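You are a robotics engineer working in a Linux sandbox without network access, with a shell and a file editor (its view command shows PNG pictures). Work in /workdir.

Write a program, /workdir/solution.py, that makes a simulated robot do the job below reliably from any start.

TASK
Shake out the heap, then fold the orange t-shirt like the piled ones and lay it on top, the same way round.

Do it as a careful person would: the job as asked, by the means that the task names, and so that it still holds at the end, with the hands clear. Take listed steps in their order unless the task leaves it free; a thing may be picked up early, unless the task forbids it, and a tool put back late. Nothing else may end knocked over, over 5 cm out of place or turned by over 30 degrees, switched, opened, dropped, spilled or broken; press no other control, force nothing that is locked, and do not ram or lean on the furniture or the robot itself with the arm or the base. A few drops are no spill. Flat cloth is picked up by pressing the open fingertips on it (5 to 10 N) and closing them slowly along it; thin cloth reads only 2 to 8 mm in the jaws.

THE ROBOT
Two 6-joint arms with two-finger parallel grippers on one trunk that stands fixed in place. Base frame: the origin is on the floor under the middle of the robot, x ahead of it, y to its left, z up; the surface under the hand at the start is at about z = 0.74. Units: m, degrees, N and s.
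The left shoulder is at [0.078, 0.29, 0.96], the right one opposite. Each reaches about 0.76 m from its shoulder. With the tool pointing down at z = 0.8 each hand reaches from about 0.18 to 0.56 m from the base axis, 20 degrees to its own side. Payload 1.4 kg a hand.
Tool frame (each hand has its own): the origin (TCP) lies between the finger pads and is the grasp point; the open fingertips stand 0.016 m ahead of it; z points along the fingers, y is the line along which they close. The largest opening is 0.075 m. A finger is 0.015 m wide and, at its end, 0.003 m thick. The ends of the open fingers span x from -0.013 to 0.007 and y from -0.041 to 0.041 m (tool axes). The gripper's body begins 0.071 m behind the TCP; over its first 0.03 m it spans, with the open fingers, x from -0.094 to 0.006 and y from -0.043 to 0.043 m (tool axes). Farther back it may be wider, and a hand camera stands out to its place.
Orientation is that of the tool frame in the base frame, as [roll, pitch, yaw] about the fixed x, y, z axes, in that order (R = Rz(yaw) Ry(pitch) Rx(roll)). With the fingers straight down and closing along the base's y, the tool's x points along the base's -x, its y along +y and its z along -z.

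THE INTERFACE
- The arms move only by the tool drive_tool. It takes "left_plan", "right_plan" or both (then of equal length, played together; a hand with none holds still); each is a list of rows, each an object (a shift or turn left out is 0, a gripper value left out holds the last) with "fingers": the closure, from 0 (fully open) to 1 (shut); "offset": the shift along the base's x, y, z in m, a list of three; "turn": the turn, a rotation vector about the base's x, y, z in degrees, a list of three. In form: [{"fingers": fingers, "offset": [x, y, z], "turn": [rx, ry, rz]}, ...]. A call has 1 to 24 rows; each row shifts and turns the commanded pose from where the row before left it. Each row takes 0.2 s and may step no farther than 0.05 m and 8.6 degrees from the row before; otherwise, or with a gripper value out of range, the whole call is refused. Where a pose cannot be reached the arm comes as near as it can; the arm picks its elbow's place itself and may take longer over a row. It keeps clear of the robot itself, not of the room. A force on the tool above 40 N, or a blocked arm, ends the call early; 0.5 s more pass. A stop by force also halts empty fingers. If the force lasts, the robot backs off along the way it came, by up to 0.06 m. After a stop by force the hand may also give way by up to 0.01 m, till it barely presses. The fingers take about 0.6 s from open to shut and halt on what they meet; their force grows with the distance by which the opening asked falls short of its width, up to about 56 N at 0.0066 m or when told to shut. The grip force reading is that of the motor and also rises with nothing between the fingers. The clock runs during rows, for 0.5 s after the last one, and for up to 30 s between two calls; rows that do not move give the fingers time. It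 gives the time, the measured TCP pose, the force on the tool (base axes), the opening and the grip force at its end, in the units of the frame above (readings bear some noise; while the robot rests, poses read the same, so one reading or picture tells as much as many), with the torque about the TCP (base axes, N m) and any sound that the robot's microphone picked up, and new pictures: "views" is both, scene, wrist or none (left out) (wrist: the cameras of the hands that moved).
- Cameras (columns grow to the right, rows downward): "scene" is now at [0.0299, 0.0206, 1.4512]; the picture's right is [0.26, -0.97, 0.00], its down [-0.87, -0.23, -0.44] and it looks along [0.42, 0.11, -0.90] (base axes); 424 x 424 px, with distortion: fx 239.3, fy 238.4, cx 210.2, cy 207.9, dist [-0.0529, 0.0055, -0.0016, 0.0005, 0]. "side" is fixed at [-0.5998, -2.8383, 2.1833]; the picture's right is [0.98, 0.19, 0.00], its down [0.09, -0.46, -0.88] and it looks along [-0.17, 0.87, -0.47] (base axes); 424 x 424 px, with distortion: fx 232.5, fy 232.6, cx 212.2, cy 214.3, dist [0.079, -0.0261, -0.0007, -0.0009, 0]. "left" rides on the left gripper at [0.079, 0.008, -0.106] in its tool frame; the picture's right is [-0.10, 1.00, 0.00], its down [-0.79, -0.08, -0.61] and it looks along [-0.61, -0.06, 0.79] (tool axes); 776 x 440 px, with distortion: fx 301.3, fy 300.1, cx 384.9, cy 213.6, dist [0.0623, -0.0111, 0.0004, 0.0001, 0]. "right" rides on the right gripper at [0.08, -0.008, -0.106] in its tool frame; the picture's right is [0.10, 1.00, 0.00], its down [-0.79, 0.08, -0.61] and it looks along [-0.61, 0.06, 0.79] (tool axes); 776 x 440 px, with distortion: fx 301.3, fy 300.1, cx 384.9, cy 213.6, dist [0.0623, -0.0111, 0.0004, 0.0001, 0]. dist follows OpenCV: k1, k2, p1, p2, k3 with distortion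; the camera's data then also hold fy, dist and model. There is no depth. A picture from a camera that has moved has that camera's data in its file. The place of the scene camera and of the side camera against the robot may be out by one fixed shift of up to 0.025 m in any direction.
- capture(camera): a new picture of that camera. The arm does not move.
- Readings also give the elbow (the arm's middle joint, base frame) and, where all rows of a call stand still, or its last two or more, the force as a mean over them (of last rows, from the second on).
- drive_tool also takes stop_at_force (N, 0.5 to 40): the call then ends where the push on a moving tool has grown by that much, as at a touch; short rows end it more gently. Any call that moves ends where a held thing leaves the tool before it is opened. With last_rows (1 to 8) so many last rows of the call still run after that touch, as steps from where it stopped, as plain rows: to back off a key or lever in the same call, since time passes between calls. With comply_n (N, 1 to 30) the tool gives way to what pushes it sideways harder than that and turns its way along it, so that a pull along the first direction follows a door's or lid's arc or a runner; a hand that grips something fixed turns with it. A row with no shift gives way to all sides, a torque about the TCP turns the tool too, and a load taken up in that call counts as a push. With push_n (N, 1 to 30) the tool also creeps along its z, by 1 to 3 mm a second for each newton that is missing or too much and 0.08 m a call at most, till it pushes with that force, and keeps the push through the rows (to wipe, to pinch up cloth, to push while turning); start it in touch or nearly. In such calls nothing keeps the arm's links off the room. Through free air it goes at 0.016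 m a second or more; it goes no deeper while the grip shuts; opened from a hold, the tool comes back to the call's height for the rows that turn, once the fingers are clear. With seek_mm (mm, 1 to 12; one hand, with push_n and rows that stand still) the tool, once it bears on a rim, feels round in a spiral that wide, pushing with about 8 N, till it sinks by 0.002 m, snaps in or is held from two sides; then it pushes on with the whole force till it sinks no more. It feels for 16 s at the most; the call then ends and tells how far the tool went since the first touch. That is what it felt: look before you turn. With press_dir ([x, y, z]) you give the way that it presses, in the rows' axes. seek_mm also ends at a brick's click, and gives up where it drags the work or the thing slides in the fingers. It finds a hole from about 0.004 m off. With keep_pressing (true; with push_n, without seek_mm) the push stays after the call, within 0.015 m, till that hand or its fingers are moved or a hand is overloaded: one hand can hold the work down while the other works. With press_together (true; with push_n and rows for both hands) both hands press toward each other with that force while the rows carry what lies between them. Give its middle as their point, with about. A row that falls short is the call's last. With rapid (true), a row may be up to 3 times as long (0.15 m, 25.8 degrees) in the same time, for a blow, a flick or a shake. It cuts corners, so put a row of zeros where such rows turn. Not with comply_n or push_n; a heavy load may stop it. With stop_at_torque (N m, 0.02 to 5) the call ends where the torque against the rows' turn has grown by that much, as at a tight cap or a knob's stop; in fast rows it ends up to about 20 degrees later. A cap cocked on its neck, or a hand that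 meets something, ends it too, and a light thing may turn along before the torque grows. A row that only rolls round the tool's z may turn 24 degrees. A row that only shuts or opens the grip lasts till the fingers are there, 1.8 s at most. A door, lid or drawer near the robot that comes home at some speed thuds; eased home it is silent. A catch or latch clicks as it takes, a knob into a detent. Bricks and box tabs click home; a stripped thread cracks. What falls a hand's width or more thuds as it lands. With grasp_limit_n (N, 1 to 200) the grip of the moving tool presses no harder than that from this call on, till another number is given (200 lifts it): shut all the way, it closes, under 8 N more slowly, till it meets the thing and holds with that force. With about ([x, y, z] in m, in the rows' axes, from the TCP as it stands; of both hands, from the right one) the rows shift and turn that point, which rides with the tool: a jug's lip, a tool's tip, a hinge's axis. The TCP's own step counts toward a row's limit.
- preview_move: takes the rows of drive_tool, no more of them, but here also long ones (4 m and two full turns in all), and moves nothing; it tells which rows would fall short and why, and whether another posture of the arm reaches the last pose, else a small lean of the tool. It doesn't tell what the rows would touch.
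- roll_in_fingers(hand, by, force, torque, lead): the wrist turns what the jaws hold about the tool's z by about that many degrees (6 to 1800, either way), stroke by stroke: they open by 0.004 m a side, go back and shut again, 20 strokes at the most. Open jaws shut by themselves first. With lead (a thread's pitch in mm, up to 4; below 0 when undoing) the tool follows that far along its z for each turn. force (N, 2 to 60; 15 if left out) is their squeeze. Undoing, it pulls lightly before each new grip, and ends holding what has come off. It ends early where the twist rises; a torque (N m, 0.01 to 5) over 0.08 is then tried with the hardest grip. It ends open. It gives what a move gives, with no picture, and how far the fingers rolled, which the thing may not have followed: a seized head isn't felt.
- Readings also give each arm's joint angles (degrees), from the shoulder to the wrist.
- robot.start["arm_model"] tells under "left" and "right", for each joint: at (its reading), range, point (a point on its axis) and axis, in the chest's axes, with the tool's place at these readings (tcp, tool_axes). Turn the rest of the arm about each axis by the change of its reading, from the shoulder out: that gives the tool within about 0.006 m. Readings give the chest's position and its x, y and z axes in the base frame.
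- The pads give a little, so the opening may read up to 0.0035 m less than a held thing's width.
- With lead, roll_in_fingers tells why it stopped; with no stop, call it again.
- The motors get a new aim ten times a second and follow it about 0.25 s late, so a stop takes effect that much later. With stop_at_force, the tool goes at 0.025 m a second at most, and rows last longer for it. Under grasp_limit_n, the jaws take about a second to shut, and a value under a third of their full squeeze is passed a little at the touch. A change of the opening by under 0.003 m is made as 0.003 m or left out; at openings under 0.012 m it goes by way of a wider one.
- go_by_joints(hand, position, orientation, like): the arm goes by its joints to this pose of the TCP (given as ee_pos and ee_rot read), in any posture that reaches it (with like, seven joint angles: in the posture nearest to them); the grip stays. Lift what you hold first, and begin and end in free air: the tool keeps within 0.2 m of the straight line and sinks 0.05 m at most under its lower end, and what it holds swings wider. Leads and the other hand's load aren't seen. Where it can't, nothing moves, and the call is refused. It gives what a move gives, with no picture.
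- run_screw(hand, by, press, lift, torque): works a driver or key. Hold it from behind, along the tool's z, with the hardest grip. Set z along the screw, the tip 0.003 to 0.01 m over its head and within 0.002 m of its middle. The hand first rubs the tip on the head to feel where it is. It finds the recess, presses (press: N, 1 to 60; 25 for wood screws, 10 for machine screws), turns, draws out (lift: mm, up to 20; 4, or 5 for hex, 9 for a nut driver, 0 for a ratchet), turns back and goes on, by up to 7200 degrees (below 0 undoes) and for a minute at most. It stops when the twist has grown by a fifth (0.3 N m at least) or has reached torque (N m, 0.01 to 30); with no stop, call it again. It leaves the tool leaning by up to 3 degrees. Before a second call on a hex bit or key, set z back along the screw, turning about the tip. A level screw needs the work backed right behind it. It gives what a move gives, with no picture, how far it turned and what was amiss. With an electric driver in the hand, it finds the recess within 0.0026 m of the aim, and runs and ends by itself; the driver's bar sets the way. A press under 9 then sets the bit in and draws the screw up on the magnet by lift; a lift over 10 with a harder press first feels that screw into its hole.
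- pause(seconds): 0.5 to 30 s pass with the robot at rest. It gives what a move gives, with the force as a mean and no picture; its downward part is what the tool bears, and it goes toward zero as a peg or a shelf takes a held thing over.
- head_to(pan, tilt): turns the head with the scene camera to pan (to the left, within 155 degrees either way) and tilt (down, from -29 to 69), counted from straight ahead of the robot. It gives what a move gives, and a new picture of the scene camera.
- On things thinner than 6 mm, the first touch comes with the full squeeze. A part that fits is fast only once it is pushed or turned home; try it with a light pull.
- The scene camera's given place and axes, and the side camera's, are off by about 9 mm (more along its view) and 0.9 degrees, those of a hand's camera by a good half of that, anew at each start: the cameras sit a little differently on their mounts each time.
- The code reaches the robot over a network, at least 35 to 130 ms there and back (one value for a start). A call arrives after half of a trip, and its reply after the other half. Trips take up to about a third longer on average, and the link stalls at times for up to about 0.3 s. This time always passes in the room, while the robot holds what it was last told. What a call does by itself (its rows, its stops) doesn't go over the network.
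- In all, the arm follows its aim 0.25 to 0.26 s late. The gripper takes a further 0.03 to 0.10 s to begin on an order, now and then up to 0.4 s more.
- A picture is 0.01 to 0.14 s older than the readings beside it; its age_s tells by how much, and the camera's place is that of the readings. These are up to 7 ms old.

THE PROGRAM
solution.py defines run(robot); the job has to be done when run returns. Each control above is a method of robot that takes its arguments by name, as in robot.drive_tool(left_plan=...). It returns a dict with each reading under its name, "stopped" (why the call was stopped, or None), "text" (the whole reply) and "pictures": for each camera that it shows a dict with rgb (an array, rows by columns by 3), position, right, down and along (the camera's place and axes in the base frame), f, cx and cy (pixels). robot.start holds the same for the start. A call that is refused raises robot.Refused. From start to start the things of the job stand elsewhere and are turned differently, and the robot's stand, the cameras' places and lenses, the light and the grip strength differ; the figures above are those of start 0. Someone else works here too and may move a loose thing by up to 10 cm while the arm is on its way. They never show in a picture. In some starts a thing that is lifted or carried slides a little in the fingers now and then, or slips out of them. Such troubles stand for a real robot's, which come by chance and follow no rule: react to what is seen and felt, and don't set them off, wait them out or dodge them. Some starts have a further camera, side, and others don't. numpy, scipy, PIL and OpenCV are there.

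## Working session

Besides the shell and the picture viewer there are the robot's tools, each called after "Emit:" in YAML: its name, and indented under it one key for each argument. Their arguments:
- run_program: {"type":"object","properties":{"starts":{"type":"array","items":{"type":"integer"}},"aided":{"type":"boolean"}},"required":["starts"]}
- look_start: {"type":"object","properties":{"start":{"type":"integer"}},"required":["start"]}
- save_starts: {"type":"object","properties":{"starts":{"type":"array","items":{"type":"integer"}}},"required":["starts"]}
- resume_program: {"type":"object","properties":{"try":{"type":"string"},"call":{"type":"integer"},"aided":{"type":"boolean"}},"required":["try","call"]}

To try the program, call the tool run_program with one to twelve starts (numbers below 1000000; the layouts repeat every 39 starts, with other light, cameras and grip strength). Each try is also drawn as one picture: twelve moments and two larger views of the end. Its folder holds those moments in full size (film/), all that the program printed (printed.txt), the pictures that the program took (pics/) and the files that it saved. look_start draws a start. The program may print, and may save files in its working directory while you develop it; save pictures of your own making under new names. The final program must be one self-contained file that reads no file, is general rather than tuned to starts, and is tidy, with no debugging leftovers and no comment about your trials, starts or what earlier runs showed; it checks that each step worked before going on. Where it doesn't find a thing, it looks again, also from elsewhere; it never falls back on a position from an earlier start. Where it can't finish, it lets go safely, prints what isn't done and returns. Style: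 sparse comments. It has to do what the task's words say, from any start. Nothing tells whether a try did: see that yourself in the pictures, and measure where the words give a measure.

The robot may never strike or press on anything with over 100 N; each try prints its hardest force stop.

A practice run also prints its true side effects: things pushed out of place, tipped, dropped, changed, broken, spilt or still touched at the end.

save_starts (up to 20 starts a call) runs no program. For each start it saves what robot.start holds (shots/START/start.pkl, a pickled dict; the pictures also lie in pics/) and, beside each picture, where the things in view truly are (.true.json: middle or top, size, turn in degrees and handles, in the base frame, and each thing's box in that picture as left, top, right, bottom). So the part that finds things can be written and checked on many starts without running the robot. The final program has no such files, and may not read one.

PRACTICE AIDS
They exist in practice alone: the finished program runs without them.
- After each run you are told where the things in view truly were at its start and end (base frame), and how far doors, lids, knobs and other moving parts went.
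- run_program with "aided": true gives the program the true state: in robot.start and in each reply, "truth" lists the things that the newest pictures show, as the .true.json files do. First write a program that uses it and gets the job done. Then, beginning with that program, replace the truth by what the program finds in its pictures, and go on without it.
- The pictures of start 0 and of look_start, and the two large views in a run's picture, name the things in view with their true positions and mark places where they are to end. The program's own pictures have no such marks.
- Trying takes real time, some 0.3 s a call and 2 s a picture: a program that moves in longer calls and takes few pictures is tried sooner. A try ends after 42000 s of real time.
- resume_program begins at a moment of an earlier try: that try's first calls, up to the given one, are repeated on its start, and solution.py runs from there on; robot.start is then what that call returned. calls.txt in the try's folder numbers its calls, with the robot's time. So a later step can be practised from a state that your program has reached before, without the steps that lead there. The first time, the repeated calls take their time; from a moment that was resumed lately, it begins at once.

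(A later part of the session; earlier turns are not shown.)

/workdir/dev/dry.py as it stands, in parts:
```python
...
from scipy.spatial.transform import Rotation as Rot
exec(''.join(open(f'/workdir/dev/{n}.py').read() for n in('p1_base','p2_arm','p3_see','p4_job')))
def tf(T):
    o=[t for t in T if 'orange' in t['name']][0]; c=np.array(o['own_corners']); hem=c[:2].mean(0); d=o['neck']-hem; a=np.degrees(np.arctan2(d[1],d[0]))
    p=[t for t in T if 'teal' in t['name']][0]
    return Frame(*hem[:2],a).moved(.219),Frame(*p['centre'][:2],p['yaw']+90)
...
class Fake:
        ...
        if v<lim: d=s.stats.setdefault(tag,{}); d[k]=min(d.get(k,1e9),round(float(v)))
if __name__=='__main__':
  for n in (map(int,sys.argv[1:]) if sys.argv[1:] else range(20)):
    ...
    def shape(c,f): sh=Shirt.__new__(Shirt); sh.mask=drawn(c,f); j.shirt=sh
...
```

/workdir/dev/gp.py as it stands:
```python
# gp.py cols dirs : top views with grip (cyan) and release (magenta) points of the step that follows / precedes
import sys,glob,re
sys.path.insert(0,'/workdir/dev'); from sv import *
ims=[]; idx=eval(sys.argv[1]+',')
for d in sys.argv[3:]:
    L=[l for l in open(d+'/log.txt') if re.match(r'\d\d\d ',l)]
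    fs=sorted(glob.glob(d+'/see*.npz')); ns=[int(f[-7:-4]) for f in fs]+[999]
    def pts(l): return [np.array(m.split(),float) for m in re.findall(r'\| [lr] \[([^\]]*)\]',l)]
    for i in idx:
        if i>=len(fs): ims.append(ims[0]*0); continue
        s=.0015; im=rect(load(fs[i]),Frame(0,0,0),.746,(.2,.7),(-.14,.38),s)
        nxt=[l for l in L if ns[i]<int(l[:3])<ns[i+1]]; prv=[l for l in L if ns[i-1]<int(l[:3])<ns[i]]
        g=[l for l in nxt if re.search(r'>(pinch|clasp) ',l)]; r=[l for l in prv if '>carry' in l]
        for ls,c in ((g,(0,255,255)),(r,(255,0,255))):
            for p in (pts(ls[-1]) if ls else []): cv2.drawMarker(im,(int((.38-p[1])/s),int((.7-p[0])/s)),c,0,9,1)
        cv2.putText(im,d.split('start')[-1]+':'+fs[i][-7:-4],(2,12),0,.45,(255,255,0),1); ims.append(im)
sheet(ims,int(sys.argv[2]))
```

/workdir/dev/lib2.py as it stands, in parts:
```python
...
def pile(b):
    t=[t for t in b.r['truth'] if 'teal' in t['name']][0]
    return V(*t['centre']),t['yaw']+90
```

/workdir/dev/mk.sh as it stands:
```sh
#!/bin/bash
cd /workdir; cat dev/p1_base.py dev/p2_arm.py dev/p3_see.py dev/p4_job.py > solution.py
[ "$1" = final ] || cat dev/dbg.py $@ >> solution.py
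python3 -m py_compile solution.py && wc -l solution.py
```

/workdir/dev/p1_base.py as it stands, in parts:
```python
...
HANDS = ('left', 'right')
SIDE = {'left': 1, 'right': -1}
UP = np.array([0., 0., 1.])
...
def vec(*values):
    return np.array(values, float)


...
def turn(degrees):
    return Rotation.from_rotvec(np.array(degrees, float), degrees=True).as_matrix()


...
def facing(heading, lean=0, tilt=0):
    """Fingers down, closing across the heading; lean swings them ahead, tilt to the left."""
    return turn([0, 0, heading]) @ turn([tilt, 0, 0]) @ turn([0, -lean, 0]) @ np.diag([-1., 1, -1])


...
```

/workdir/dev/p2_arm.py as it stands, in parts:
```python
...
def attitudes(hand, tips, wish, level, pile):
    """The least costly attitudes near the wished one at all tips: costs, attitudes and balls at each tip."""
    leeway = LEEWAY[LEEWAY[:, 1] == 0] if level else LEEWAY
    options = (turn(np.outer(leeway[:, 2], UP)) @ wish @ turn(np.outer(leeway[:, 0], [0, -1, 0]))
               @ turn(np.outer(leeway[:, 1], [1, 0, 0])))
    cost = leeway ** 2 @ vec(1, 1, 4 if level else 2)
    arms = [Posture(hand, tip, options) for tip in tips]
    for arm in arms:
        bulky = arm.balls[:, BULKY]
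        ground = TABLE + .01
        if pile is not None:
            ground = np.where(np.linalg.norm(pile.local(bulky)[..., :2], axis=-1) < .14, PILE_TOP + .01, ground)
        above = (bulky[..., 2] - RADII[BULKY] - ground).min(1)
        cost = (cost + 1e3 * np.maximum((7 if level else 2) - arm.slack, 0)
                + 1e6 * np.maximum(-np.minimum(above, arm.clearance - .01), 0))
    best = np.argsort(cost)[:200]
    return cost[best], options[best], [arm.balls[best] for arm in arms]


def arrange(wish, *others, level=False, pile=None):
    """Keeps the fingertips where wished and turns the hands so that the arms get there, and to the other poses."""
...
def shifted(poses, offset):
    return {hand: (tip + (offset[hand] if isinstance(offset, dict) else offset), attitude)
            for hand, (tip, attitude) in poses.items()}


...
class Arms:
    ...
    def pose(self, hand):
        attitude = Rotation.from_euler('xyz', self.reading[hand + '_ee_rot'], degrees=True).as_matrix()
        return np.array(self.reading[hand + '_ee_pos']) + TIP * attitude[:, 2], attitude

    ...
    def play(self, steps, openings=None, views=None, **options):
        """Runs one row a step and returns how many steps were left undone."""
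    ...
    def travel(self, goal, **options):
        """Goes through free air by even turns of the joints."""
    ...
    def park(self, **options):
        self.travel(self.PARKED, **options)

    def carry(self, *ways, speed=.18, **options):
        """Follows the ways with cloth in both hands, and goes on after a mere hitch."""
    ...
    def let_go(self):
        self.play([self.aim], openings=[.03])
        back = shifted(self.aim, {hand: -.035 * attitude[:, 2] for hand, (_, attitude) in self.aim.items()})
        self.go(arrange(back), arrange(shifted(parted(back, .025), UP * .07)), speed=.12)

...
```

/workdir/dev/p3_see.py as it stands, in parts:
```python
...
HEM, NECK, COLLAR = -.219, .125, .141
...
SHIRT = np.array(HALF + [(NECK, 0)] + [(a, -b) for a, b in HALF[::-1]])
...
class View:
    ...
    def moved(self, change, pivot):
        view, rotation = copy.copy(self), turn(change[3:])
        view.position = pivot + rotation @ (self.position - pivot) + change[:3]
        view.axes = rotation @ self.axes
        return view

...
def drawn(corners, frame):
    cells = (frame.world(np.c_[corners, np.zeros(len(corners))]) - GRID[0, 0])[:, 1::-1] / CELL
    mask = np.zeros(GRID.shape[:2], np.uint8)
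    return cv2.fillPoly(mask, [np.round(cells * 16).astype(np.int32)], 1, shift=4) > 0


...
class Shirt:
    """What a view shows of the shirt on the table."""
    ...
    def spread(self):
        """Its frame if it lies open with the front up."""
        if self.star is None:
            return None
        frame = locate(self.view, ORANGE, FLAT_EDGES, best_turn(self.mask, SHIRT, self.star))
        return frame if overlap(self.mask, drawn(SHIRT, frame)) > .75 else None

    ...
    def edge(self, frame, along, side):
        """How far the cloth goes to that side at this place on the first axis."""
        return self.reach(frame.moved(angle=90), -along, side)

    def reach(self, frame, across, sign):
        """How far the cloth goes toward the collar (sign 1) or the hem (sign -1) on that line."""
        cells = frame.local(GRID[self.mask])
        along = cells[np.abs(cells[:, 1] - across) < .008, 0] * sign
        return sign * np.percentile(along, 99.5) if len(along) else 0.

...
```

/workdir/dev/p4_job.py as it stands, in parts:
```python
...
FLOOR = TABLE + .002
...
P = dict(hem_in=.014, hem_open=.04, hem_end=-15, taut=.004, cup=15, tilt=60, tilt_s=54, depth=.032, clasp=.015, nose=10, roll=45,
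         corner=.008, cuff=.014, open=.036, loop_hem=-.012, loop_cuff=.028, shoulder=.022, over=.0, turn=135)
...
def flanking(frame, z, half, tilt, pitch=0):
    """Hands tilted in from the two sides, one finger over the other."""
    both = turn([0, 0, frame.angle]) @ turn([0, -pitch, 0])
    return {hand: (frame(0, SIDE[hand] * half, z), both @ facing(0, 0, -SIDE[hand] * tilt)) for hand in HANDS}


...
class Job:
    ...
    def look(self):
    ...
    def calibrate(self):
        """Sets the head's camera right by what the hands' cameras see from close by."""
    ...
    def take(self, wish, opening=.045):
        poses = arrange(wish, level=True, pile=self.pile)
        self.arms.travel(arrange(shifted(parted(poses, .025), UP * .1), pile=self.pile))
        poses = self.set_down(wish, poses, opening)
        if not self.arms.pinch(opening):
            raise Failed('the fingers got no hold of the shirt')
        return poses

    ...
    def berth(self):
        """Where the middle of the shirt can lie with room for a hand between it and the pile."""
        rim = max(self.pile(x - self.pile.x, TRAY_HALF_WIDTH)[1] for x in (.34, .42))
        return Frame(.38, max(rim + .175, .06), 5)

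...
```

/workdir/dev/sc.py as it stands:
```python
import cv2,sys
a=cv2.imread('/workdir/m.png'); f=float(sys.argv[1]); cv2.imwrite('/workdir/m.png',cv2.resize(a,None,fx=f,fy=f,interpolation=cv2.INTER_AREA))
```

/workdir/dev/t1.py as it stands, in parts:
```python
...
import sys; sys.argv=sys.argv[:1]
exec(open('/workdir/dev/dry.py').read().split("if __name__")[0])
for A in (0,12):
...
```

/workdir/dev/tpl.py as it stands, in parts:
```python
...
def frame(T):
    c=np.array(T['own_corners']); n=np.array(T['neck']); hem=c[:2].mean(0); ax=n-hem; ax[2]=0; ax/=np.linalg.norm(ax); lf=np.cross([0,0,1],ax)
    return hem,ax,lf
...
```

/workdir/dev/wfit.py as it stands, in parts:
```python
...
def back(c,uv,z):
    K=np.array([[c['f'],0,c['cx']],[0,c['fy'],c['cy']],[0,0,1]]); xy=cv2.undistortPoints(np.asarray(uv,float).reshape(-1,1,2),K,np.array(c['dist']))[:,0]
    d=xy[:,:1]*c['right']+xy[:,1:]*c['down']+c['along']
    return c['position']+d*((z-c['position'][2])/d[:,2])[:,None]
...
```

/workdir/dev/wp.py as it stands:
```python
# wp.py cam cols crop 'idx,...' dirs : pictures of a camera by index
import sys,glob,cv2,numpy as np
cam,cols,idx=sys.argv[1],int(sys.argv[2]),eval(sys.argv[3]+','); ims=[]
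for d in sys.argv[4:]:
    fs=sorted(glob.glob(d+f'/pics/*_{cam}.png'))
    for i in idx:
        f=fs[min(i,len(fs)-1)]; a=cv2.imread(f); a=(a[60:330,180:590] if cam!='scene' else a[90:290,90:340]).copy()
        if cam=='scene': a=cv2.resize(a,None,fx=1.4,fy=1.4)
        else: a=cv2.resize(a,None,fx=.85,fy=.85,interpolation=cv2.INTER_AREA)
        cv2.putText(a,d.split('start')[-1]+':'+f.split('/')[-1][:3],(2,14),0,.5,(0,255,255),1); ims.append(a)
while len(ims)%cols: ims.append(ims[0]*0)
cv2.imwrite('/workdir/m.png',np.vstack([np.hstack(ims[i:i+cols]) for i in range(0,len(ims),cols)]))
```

View /workdir/m.png

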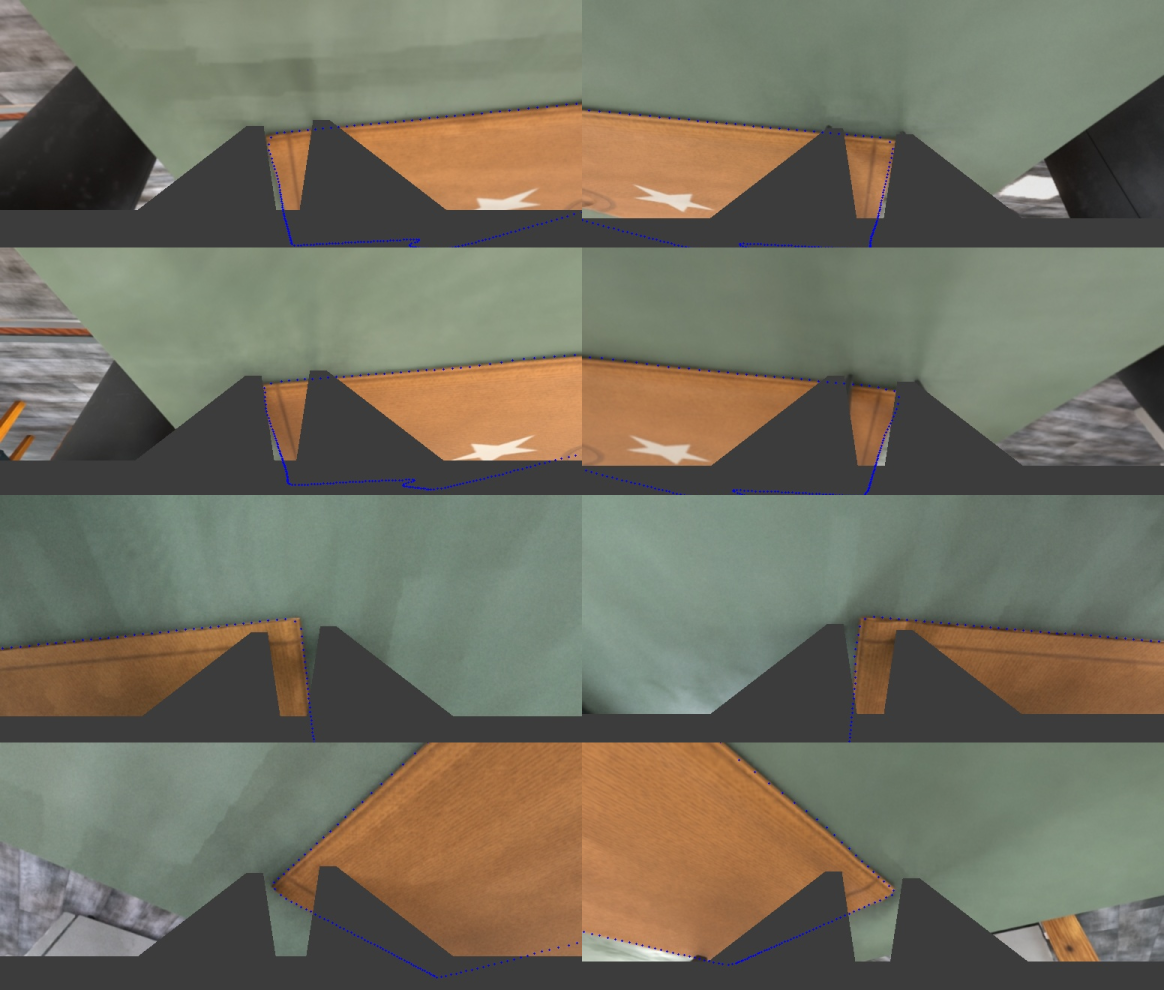

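```bash
cd /workdir; python3 dev/gp.py 2 4 runs/036_start{40,41,80,81}; cp m.png m1.png; python3 dev/wp.py scene 4 '2' runs/036_start{40,41,80,81}; python3 - <<'E'
import cv2,numpy as np
a=cv2.imread('/workdir/m1.png');b=cv2.imread('/workdir/m.png'); b=cv2.resize(b,(a.shape[1],int(b.shape[0]*a.shape[1]/b.shape[1])))
cv2.imwrite('/workdir/m.png',np.vstack([a,b]))
E
grep -E 'carry' runs/036_start{79,81}/log.txt | cut -c19-200
```

```text
og.txt:011 shake_out>carry>carry        t=26/253 | l [0.317 0.222 1.14 ] e[ 2 -3 -2] F[ 0  0 -1] g0.0000 | r [ 0.336 -0.013  1.134] e[-1  1 -8] F[ 0 -2 -5] g0.0023
og.txt:014 shake_out>carry>carry        t=32/280 | l [0.315 0.229 1.141] e[ 0 -1 -1] F[ 0  0 -4] g0.0026 | r [ 0.338 -0.015  1.134] e[ 1  4 -8] F[ 1  1 -2] g0.0023
og.txt:016 shake_out>carry>carry        t=36/337 | l [0.234 0.22  1.108] e[-1 -3 -4] F[ 2  2 -2] g0.0023 | r [ 0.261 -0.021  1.111] e[ 4  5 -1] F[1 1 1] g0.0023
og.txt:017 shake_out>carry>carry        t=40/424 | l [0.579 0.249 0.765] e[ 5 -3  9] F[-7  0  0] g0.0023 | r [0.594 0.007 0.762] e[-2  4  6] F[-11  -4   0] g0.0023
```

View /workdir/m.png

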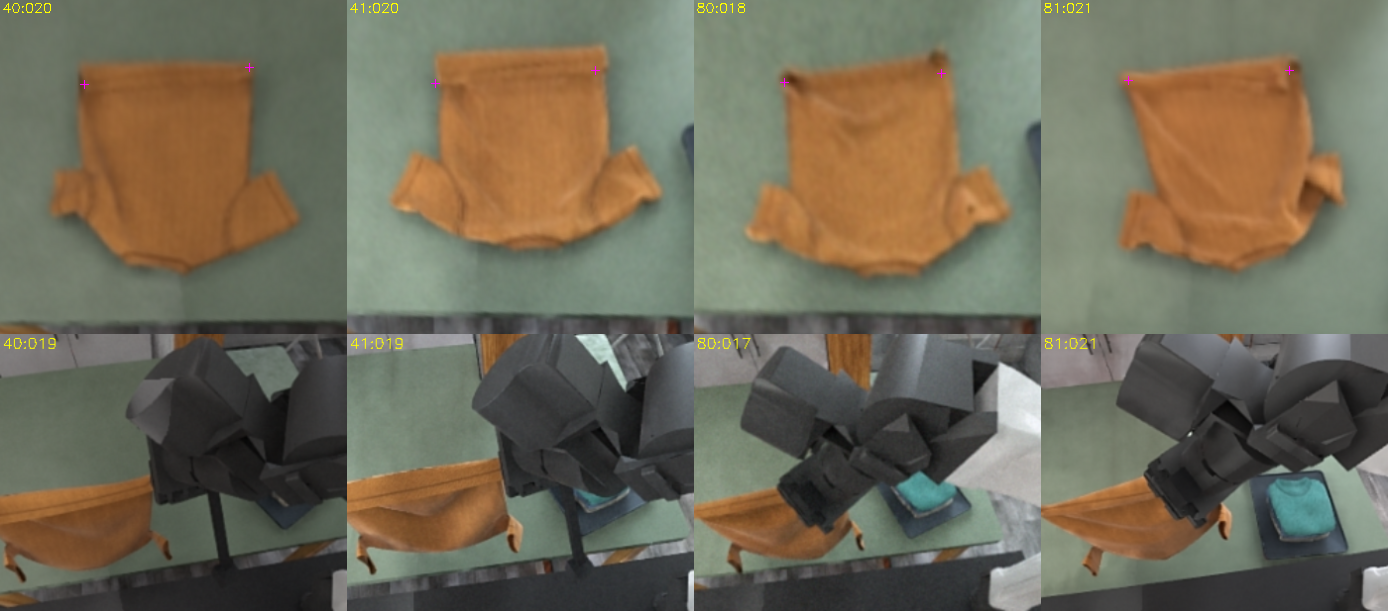

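```bash
cd /workdir; sed -n '/^VARIANTS/p; /^def unroll/,/^Job.unroll/p' runs/030_start1/solution.py | cut -c1-220; python3 dev/gp.py 2,3 6 runs/030_start{1,10,3,40,49,42,79,88,81}; python3 dev/sc.py .7
```

```text
VARIANTS = [dict(mode=0), dict(mode=1), dict(mode=2)]
def unroll(self, fold, flap):
    arms = self.arms; log('flap', flap)
    if P['mode'] < 2:
        inset = (.032, .026)[P['mode']]
        def at(a, z, pitch=0):
            return flanking(fold.moved(a), z, .062, 10, pitch) if P['mode'] == 0 else spanning(fold.moved(a), z, .062, pitch, 0, 20)
        a = flap - inset
        poses = arrange(at(a, FLOOR), level=True, pile=self.pile)
        if P['mode'] == 0: poses = arrange(flanking(fold.moved(a), FLOOR, .062, 0), level=True)
        arms.travel(arrange(shifted(parted(poses, .025), UP * .1)), openings=[.03])
        nip(arms, poses, .026)
        arms.go(arrange(at(a * .8, FLOOR + .035)), arrange(at(0, FLOOR + .045, 10)), speed=.08, views='wrist')
        arms.go(arrange(at(-a * .8, FLOOR + .035, 20)), arrange(at(-a - .02, FLOOR + .012, 25)), speed=.08, views='wrist')
        arms.let_go()
    if P['mode'] == 2:
        def at(a, z, pitch): return {'left': (fold(.24, .0, FLOOR + .002), facing(fold.angle - 50, 40)), 'right': spanning(fold.moved(a), z, 0, pitch, 0, 15)['right']}
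        def lower(poses, w): return {**poses, 'right': jaws(poses, w)['right']}
        poses = arrange(at(flap + .005, FLOOR + .002, -45), at(flap - .04, FLOOR, -45), pile=self.pile)
        w = .03
        arms.travel(arrange(shifted(parted(poses, .025), UP * .1)), openings=[w])
        arms.go(shifted(lower(poses, w), UP * .03)); arms.press(lower(poses, w), 3, views='wrist')
        z = arms.pose('right')[0][2] - abs(poses['right'][1][2, 1]) * w / 2
        def tip(a, width, dz=0): return jaws({'right': (fold(a, 0, z + dz), poses['right'][1])}, width)
        arms.go(tip(flap + .005, w, -.004), tip(flap - .04, w, -.004), speed=.04, views='wrist')
        arms.play([tip(flap - .04, max(x, .01)) for x in (.024, .018, .01, .01)], openings=[.024, .018, 0])
        arms.go({'left': (arms.pose('left')[0] + UP * .08 + fold.axes[1] * .05, poses['left'][1])})
        a = flap - .04
        def one(a, z, pitch): return arrange({'right': at(a, z, pitch)['right']})
        arms.go(one(a * .8, FLOOR + .03, -30), one(0, FLOOR + .035, 0), speed=.08, views='wrist')
        arms.go(one(-a * .8, FLOOR + .03, 25), one(-a - .015, FLOOR + .014, 40), speed=.08, views='wrist')
        arms.let_go()
Job.unroll = unroll
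```

View /workdir/m.png

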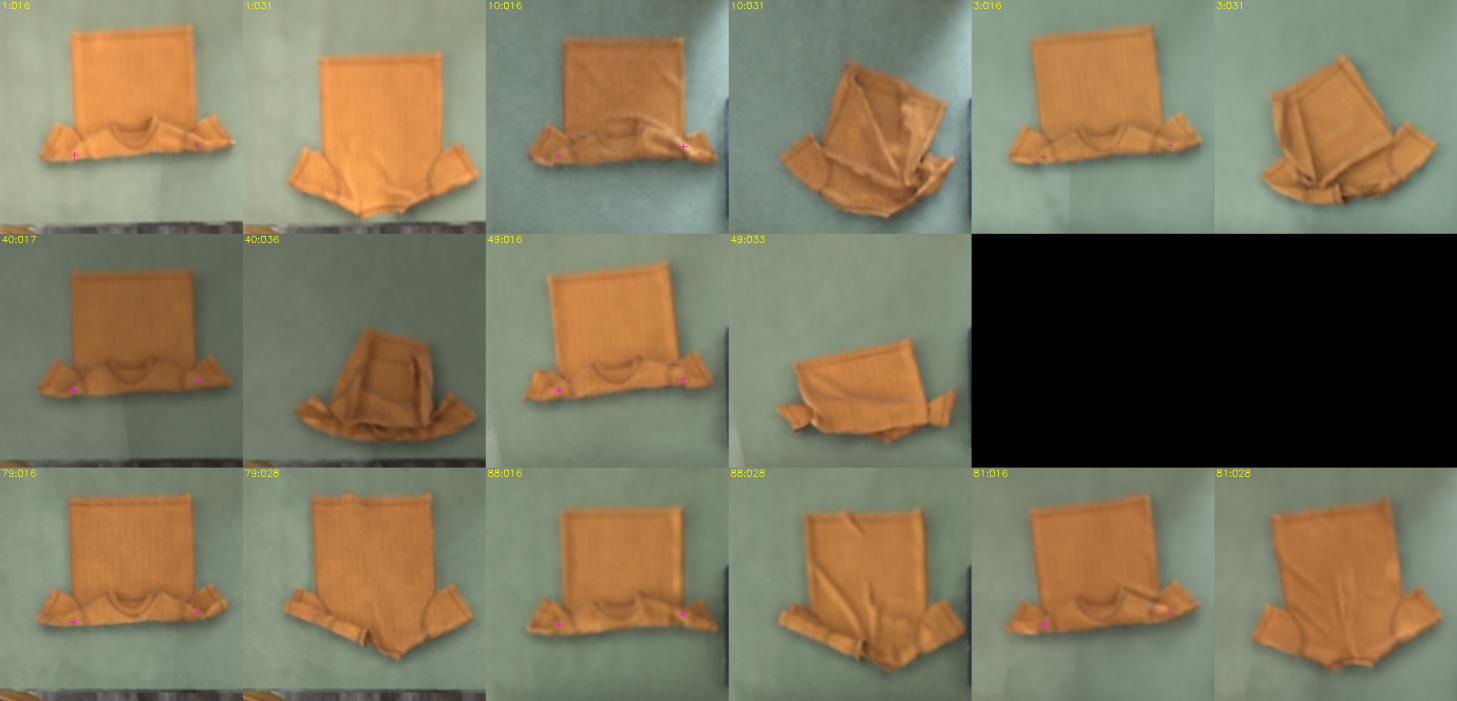

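```bash
cd /workdir; python3 - <<'E'
p='/workdir/dev/p2_arm.py'; s=open(p).read()
s=s.replace("arm.clearance - .01)","arm.clearance - .02)")
open(p,'w').write(s)
E
cat > dev/x.py <<'E'
VARIANTS = [dict(mode=0, back=.03), dict(mode=0, back=.01), dict(mode=1)]
def spanning(frame, z, half, pitch, toe, lean):
    both = turn([0, 0, frame.angle]) @ turn([0, -pitch, 0])
    return {hand: (frame(0, SIDE[hand] * half, z), both @ facing((toe - 90) * SIDE[hand], lean)) for hand in HANDS}
def span(self): return np.linalg.norm(self.arms.pose('left')[0] - self.arms.pose('right')[0]) / 2 + P['taut']
def shake(self, high):
    high = arrange(high); low = shifted(high, -UP * .045)
    self.arms.play([high, low] * 3 + [low] * 2, rapid=True)
def shake_out(self, shirt):
    nearest = min(shirt(HEM, a)[0] for a in (-.125, .125))
    inset = max(.035, .29 - nearest)
    grip, place, L = shirt.moved(HEM + inset), self.berth().moved(-.07, .04), COLLAR - HEM - inset
    held = self.take(flanking(grip, FLOOR, .125, 0), opening=.04)
    half = span(self)
    def holding(frame, height, pitch): return flanking(frame, FLOOR + height, half, 15, pitch)
    self.carry(shifted(held, UP * .08 + shirt.axes[0] * .01), holding(grip.moved(.1), .24, 40), holding(place.moved(.02), L + .05, 50), speed=.2)
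    shake(self, holding(place.moved(.02), L + .08, 50))
    self.carry(holding(place.moved(-.07), L + .025, 45), speed=.12)
    self.carry(*[holding(place.moved(along), height, pitch) for along, height, pitch in (
        (-.06, L - .015, 45), (.02, L - .08, 40), (L - .17, .15, 35), (L - .07, .07, 25), (L - .01, .014, 15))], speed=.15)
    self.arms.let_go()
    return place
def relay(self, back):
    sh = self.shirt; place = self.berth().moved(-.015, .03); L = .3
    wish = {}
    for hand in HANDS:
        across = SIDE[hand] * .135
        wish[hand] = back(sh.reach(back, across, -1) + .012, across, FLOOR), facing(back.angle - 115 * SIDE[hand], 18)
    held = self.take(wish, opening=.04)
    half = span(self) + .004
    def holding(along, height, pitch): return spanning(place.moved(along), FLOOR + height, half, pitch, 0, 25)
    self.carry(shifted(held, UP * .04), holding(.08, .2, 20), holding(.2, .36, 35), speed=.2)
    shake(self, holding(.2, .39, 35))
    self.carry(holding(L, L + .03, 50), speed=.12)
    self.carry(holding(L, L - .005, 50), holding(L - .07, L - .065, 45), holding(L - .17, L - .16, 35), holding(.075, .1, 25), holding(.02 + P['back'] * -1 + .03, .088, 20), speed=.15, views='wrist')
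    self.carry(holding(.05 - P['back'] / 2, .05, 10), holding(.05, .012, 0), speed=.08, views='wrist')
    self.carry(holding(-.015, .012, 0), speed=.08)
    self.arms.let_go()
def narrow(self, shirt):
    al = np.interp(.08, (.056, .113, .216), (.13, .103, .045)) - .01
    grip, place = shirt.moved(al), self.berth().moved(-.03, .03)
    L = al - HEM
    wish = {}
    for hand in HANDS:
        tip = grip(0, SIDE[hand] * .08, FLOOR); way = tip[:2] - vec(.06, .3 * SIDE[hand])
        wish[hand] = tip, facing(np.degrees(np.arctan2(way[1], way[0])), np.interp(np.linalg.norm(way), (.45, .55, .72), (25, 30, 55)))
    held = self.take(wish, opening=.035)
    half = span(self)
    def holding(frame, height, pitch): return spanning(frame, FLOOR + height, half, pitch, 45, 25)
    self.carry(shifted(held, UP * .06 - shirt.axes[0] * .015), holding(grip.moved(-.11), .24, 30), holding(place.moved(.14), .39, 40), speed=.2)
    shake(self, holding(place.moved(.14), .42, 40))
    self.carry(holding(place.moved(L + .01), L + .035, 50), speed=.12)
    self.carry(*[holding(place.moved(a), h, pitch) for a, h, pitch in ((L, L, 50), (L - .07, L - .065, 45), (L - .18, L - .165, 40), (.05, .07, 40), (0, .012, 40))], speed=.15, views='wrist')
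    self.arms.let_go()
def do(self):
    self.look(); self.calibrate()
    if P['mode']: narrow(self, self.shirt.spread())
    else:
        place = shake_out(self, self.shirt.spread()); self.look()
        place = place.moved(0, (self.shirt.edge(place, .22, 1) + self.shirt.edge(place, .22, -1)) / 2)
        relay(self, place)
    self.look()
Job.do = do
def closeup(spy): pass
E
cat > dev/dry2.py <<'E'
import sys; sys.path.insert(0,'/workdir/dev')
src=open('/workdir/dev/dry.py').read(); exec(src[:src.index("if __name__")]); exec(open('/workdir/dev/x.py').read())
log=lambda *a:0
for n in map(int,sys.argv[1:]):
    P.update(VARIANTS[n//39%len(VARIANTS)])
    r=Fake(n); j=Job(r); S,j.pile=tf(r.truth); r.pile=j.pile; a=j.arms
    a.park(); a.travel(arrange({'left': (S(-.02, 0, .86), facing(S.angle, -10)),'right': (j.pile(0, 0, .9), facing(j.pile.angle, -10))}))
    def shape(c,f): sh=Shirt.__new__(Shirt); sh.mask=drawn(c,f); j.shirt=sh
    if P['mode']: narrow(j,S)
    else:
        S=shake_out(j,S); a.park(); shape(SHIRT*(-1,1),S.moved(.14)); relay(j,S)
    a.park(); print(n,r.stats)
E
python3 dev/dry2.py 1 10 3 2 40 49 42 41 79 88 81 89; dev/mk.sh dev/x.py
```

```text
1 {}
10 {}
3 {}
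2 {}
40 {}
49 {}
42 {}
41 {}
79 {}
88 {}
81 {}
89 {}
988 solution.py
```

Emit:
run_program:
  starts: [1,10,3,2,40,49,42,79,88,81]
  aided: true

```text
start 1: the program ran to its end; ended at 78 s after 36 calls; force stops 0; side effects: none; picture: runs/037_start1/film.png
truly, at the start (base frame, m): orange baby t-shirt middle [0.498, 0.038, 0.742], its own corners (two of the hem, then the upper outer ends) [[0.31, 0.165, 0.742], [0.321, -0.104, 0.744], [0.594, -0.167, 0.743], [0.576, 0.251, 0.743]], the middle of its top edge [0.658, 0.045, 0.742], 100% lying open; folded teal t-shirt middle [0.431, -0.394, 0.794], turned -63.0 degrees; folded blue t-shirt middle [0.433, -0.39, 0.774], turned -63.0 degrees; folded cream t-shirt middle [0.432, -0.393, 0.754], turned -64.0 degrees; clothes tray middle [0.432, -0.393, 0.746], turned -63.0 degrees
truly, at the end (base frame, m): orange baby t-shirt middle [0.425, 0.107, 0.745], its own corners (two of the hem, then the upper outer ends) [[0.584, 0.246, 0.751], [0.61, -0.003, 0.752], [0.347, -0.093, 0.742], [0.303, 0.285, 0.744]], the middle of its top edge [0.286, 0.107, 0.742], 89% lying open; folded teal t-shirt middle [0.431, -0.394, 0.794], turned -63.0 degrees; folded blue t-shirt middle [0.433, -0.39, 0.774], turned -63.0 degrees; folded cream t-shirt middle [0.432, -0.393, 0.754], turned -64.0 degrees; clothes tray middle [0.432, -0.393, 0.746], turned -63.0 degrees

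start 10: the program ran to its end; ended at 87 s after 38 calls; force stops 0; side effects: none; picture: runs/037_start10/film.png
truly, at the start (base frame, m): orange baby t-shirt middle [0.402, 0.195, 0.742], its own corners (two of the hem, then the upper outer ends) [[0.199, 0.295, 0.742], [0.248, 0.03, 0.744], [0.526, 0.005, 0.743], [0.451, 0.416, 0.743]], the middle of its top edge [0.561, 0.224, 0.742], 100% lying open; folded teal t-shirt middle [0.368, -0.249, 0.794], turned -89.0 degrees; folded blue t-shirt middle [0.373, -0.247, 0.774], turned -89.0 degrees; folded cream t-shirt middle [0.369, -0.251, 0.754], turned -90.0 degrees; clothes tray middle [0.369, -0.248, 0.746], turned -89.0 degrees
truly, at the end (base frame, m): orange baby t-shirt middle [0.413, 0.107, 0.747], its own corners (two of the hem, then the upper outer ends) [[0.574, 0.24, 0.747], [0.578, -0.021, 0.747], [0.346, -0.086, 0.759], [0.337, 0.273, 0.775]], the middle of its top edge [0.299, 0.107, 0.742], 79% lying open; folded teal t-shirt middle [0.368, -0.249, 0.794], turned -89.0 degrees; folded blue t-shirt middle [0.373, -0.247, 0.774], turned -89.0 degrees; folded cream t-shirt middle [0.369, -0.251, 0.754], turned -90.0 degrees; clothes tray middle [0.369, -0.248, 0.746], turned -89.0 degrees
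 box (0.487 0.112 47.5) 0.249 x 0.276

start 3: the program ran to its end; ended at 82 s after 38 calls; force stops 0; side effects: none; picture: runs/037_start3/film.png
truly, at the start (base frame, m): orange baby t-shirt middle [0.411, 0.136, 0.742], its own corners (two of the hem, then the upper outer ends) [[0.251, 0.295, 0.742], [0.212, 0.029, 0.744], [0.468, -0.084, 0.743], [0.528, 0.33, 0.743]], the middle of its top edge [0.571, 0.112, 0.742], 100% lying open; folded teal t-shirt middle [0.327, -0.293, 0.794], turned -93.0 degrees; folded blue t-shirt middle [0.33, -0.294, 0.774], turned -92.0 degrees; folded cream t-shirt middle [0.327, -0.298, 0.754], turned -93.0 degrees; clothes tray middle [0.328, -0.293, 0.746], turned -93.0 degrees
truly, at the end (base frame, m): orange baby t-shirt middle [0.42, 0.081, 0.746], its own corners (two of the hem, then the upper outer ends) [[0.569, 0.226, 0.751], [0.599, -0.027, 0.749], [0.313, -0.067, 0.746], [0.32, 0.261, 0.748]], the middle of its top edge [0.309, 0.056, 0.742], 80% lying open; folded teal t-shirt middle [0.327, -0.293, 0.794], turned -93.0 degrees; folded blue t-shirt middle [0.33, -0.294, 0.774], turned -92.0 degrees; folded cream t-shirt middle [0.327, -0.298, 0.754], turned -93.0 degrees; clothes tray middle [0.328, -0.293, 0.746], turned -93.0 degrees
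 box (0.486 0.125 35.9) 0.261 x 0.301

start 2: the program ran to its end; ended at 83 s after 39 calls; force stops 0; side effects: none; picture: runs/037_start2/film.png
truly, at the start (base frame, m): orange baby t-shirt middle [0.505, 0.198, 0.742], its own corners (two of the hem, then the upper outer ends) [[0.307, 0.31, 0.742], [0.341, 0.043, 0.744], [0.617, 0.002, 0.743], [0.566, 0.417, 0.743]], the middle of its top edge [0.664, 0.218, 0.742], 100% lying open; folded teal t-shirt middle [0.42, -0.262, 0.794], turned -70.0 degrees; folded blue t-shirt middle [0.422, -0.254, 0.774], turned -70.0 degrees; folded cream t-shirt middle [0.421, -0.258, 0.754], turned -71.0 degrees; clothes tray middle [0.42, -0.261, 0.746], turned -71.0 degrees
truly, at the end (base frame, m): orange baby t-shirt middle [0.423, 0.112, 0.746], its own corners (two of the hem, then the upper outer ends) [[0.56, 0.273, 0.751], [0.617, 0.027, 0.747], [0.367, -0.099, 0.745], [0.3, 0.27, 0.759]], the middle of its top edge [0.301, 0.091, 0.742], 86% lying open; folded teal t-shirt middle [0.42, -0.262, 0.794], turned -70.0 degrees

start 40: the program ran to its end; ended at 83 s after 38 calls; force stops 0; side effects: none; picture: runs/037_start40/film.png
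truly, at the start (base frame, m): orange baby t-shirt middle [0.498, 0.038, 0.742], its own corners (two of the hem, then the upper outer ends) [[0.31, 0.165, 0.742], [0.321, -0.104, 0.744], [0.594, -0.167, 0.743], [0.576, 0.251, 0.743]], the middle of its top edge [0.658, 0.045, 0.742], 100% lying open; folded teal t-shirt middle [0.431, -0.394, 0.794], turned -63.0 degrees; folded blue t-shirt middle [0.433, -0.39, 0.774], turned -63.0 degrees; folded cream t-shirt middle [0.432, -0.393, 0.754], turned -64.0 degrees; clothes tray middle [0.432, -0.393, 0.746], turned -63.0 degrees
truly, at the end (base frame, m): orange baby t-shirt middle [0.443, 0.087, 0.744], its own corners (two of the hem, then the upper outer ends) [[0.603, 0.236, 0.745], [0.634, -0.012, 0.752], [0.381, -0.121, 0.744], [0.334, 0.274, 0.755]], the middle of its top edge [0.291, 0.068, 0.742], 97% lying open; folded teal t-shirt middle [0.431, -0.394, 0.794], turned -63.0 degrees; folded blue t-shirt middle [0.433, -0.39, 0.774], turned -63.0 degrees; folded cream t-shirt middle [0.432, -0.393, 0.754], turned -64.0 degrees; clothes tray middle [0.432, -0.393, 0.746], turned -63.0 degrees

start 49: the program ran to its end; ended at 77 s after 36 calls; force stops 0; side effects: none; picture: runs/037_start49/film.png
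truly, at the start (base frame, m): orange baby t-shirt middle [0.402, 0.195, 0.742], its own corners (two of the hem, then the upper outer ends) [[0.199, 0.295, 0.742], [0.248, 0.03, 0.744], [0.526, 0.005, 0.743], [0.451, 0.416, 0.743]], the middle of its top edge [0.561, 0.224, 0.742], 100% lying open; folded teal t-shirt middle [0.368, -0.249, 0.794], turned -89.0 degrees; folded blue t-shirt middle [0.373, -0.247, 0.774], turned -89.0 degrees; folded cream t-shirt middle [0.369, -0.251, 0.754], turned -90.0 degrees; clothes tray middle [0.369, -0.248, 0.746], turned -89.0 degrees
truly, at the end (base frame, m): orange baby t-shirt middle [0.443, 0.091, 0.744], its own corners (two of the hem, then the upper outer ends) [[0.606, 0.238, 0.742], [0.632, -0.018, 0.752], [0.357, -0.063, 0.76], [0.341, 0.272, 0.745]], the middle of its top edge [0.29, 0.074, 0.742], 95% lying open; folded teal t-shirt middle [0.368, -0.249, 0.794], turned -89.0 degrees; folded blue t-shirt middle [0.373, -0.247, 0.774], turned -89.0 degrees; folded cream t-shirt middle [0.369, -0.251, 0.754], turned -90.0 degrees; clothes tray middle [0.369, -0.248, 0.746], turned -89.0 degrees
 box (0.475 0.125 60.8) 0.279 x 0.268

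start 42: the program ran to its end; ended at 81 s after 38 calls; force stops 0; side effects: none; picture: runs/037_start42/film.png
truly, at the start (base frame, m): orange baby t-shirt middle [0.411, 0.136, 0.742], its own corners (two of the hem, then the upper outer ends) [[0.251, 0.295, 0.742], [0.212, 0.029, 0.744], [0.468, -0.084, 0.743], [0.528, 0.33, 0.743]], the middle of its top edge [0.571, 0.112, 0.742], 100% lying open; folded teal t-shirt middle [0.327, -0.293, 0.794], turned -93.0 degrees; folded blue t-shirt middle [0.33, -0.294, 0.774], turned -92.0 degrees; folded cream t-shirt middle [0.327, -0.298, 0.754], turned -93.0 degrees; clothes tray middle [0.328, -0.293, 0.746], turned -93.0 degrees
truly, at the end (base frame, m): orange baby t-shirt middle [0.442, 0.105, 0.744], its own corners (two of the hem, then the upper outer ends) [[0.602, 0.256, 0.745], [0.631, -0.003, 0.748], [0.381, -0.104, 0.747], [0.335, 0.221, 0.77]], the middle of its top edge [0.292, 0.091, 0.742], 94% lying open; folded teal t-shirt middle [0.327, -0.293, 0.794], turned -93.0 degrees; folded blue t-shirt middle [0.33, -0.294, 0.774], turned -92.0 degrees; folded cream t-shirt middle [0.327, -0.298, 0.754], turned -93.0 degrees; clothes tray middle [0.328, -0.293, 0.746], turned -93.0 degrees
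 box (0.485 0.103 21.0) 0.241 x 0.288

start 79: the program ran to its end; ended at 45 s after 20 calls; force stops 0; side effects: none; picture: runs/037_start79/film.png
truly, at the start (base frame, m): orange baby t-shirt middle [0.498, 0.038, 0.742], its own corners (two of the hem, then the upper outer ends) [[0.31, 0.165, 0.742], [0.321, -0.104, 0.744], [0.594, -0.167, 0.743], [0.576, 0.251, 0.743]], the middle of its top edge [0.658, 0.045, 0.742], 100% lying open; folded teal t-shirt middle [0.431, -0.394, 0.794], turned -63.0 degrees; folded blue t-shirt middle [0.433, -0.39, 0.774], turned -63.0 degrees; folded cream t-shirt middle [0.432, -0.393, 0.754], turned -64.0 degrees; clothes tray middle [0.432, -0.393, 0.746], turned -63.0 degrees
truly, at the end (base frame, m): orange baby t-shirt middle [0.454, 0.101, 0.745], its own corners (two of the hem, then the upper outer ends) [[0.618, 0.236, 0.742], [0.625, 0.004, 0.742], [0.445, 0.032, 0.757], [0.434, 0.205, 0.757]], the middle of its top edge [0.297, 0.097, 0.742], 81% lying open; folded teal t-shirt middle [0.431, -0.394, 0.794], turned -63.0 degrees; folded blue t-shirt middle [0.433, -0.39, 0.774], turned -63.0 degrees; folded cream t-shirt middle [0.432, -0.393, 0.754], turned -64.0 degrees; clothes tray middle [0.432, -0.393, 0.746], turned -63.0 degrees

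start 88: the program ran to its end; ended at 23 s after 11 calls; force stops 0; side effects: baby tee is still touched; picture: runs/037_start88/film.png
truly, at the start (base frame, m): orange baby t-shirt middle [0.402, 0.195, 0.742], its own corners (two of the hem, then the upper outer ends) [[0.199, 0.295, 0.742], [0.248, 0.03, 0.744], [0.526, 0.005, 0.743], [0.451, 0.416, 0.743]], the middle of its top edge [0.561, 0.223, 0.742], 100% lying open; folded teal t-shirt middle [0.368, -0.249, 0.794], turned -89.0 degrees; folded blue t-shirt middle [0.373, -0.247, 0.774], turned -89.0 degrees; folded cream t-shirt middle [0.369, -0.251, 0.754], turned -90.0 degrees; clothes tray middle [0.369, -0.249, 0.746], turned -89.0 degrees
truly, at the end (base frame, m): orange baby t-shirt middle [0.408, 0.198, 0.743], its own corners (two of the hem, then the upper outer ends) [[0.203, 0.288, 0.742], [0.263, 0.025, 0.744], [0.548, 0.032, 0.744], [0.458, 0.413, 0.743]], the middle of its top edge [0.558, 0.221, 0.742], 100% lying open; small cog tray middle [0.495, 0.42, 0.476], turned 90.0 degrees; birch play board middle [0.495, 0.12, 0.374], turned 90.0 degrees; clothes tray middle [0.369, -0.249, 0.746], turned -89.0 degrees; folded cream t-shirt middle [0.369, -0.251, 0.754], turned -90.0 degrees; folded teal t-shirt middle [0.368, -0.249, 0.794], turned -89.0 degrees
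!! 10 narrow>take>set_down>set_down ['right hand out of reach, approached as far as the arm can: row 3 (row 3: the arm is stretched; short by 0.005 m and 0.0 degrees)']
!! 11 narrow>take>set_down>set_down>press ['right hand out of reach, approached as far as the arm can: row 4 (row 4: the arm is stretched; short by 0.006 m and 1.0 degrees)']
FAILED the hands could not get down to the shirt

start 81: the program ran to its end; ended at 46 s after 20 calls; force stops 0; side effects: none; picture: runs/037_start81/film.png
truly, at the start (base frame, m): orange baby t-shirt middle [0.412, 0.135, 0.742], its own corners (two of the hem, then the upper outer ends) [[0.251, 0.295, 0.742], [0.212, 0.029, 0.744], [0.468, -0.084, 0.743], [0.528, 0.33, 0.743]], the middle of its top edge [0.571, 0.112, 0.742], 100% lying open; folded teal t-shirt middle [0.327, -0.293, 0.794], turned -93.0 degrees; folded blue t-shirt middle [0.33, -0.294, 0.774], turned -92.0 degrees; folded cream t-shirt middle [0.327, -0.298, 0.754], turned -93.0 degrees; clothes tray middle [0.328, -0.293, 0.746], turned -93.0 degrees
truly, at the end (base frame, m): orange baby t-shirt middle [0.438, 0.126, 0.747], its own corners (two of the hem, then the upper outer ends) [[0.558, 0.256, 0.741], [0.62, 0.042, 0.747], [0.443, -0.027, 0.741], [0.419, 0.179, 0.757]], the middle of its top edge [0.371, 0.11, 0.747], 75% lying open; folded teal t-shirt middle [0.327, -0.293, 0.794], turned -93.0 degrees; folded blue t-shirt middle [0.33, -0.294, 0.774], turned -92.0 degrees; folded cream t-shirt middle [0.327, -0.298, 0.754], turned -93.0 degrees; clothes tray middle [0.328, -0.293, 0.746], turned -93.0 degrees
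```

```bash
cd /workdir; python3 dev/gp.py 2,3 6 runs/037_start{1,10,3,2,40,49,42,79,81}; python3 dev/sc.py .7
```

```text
(no output)
```

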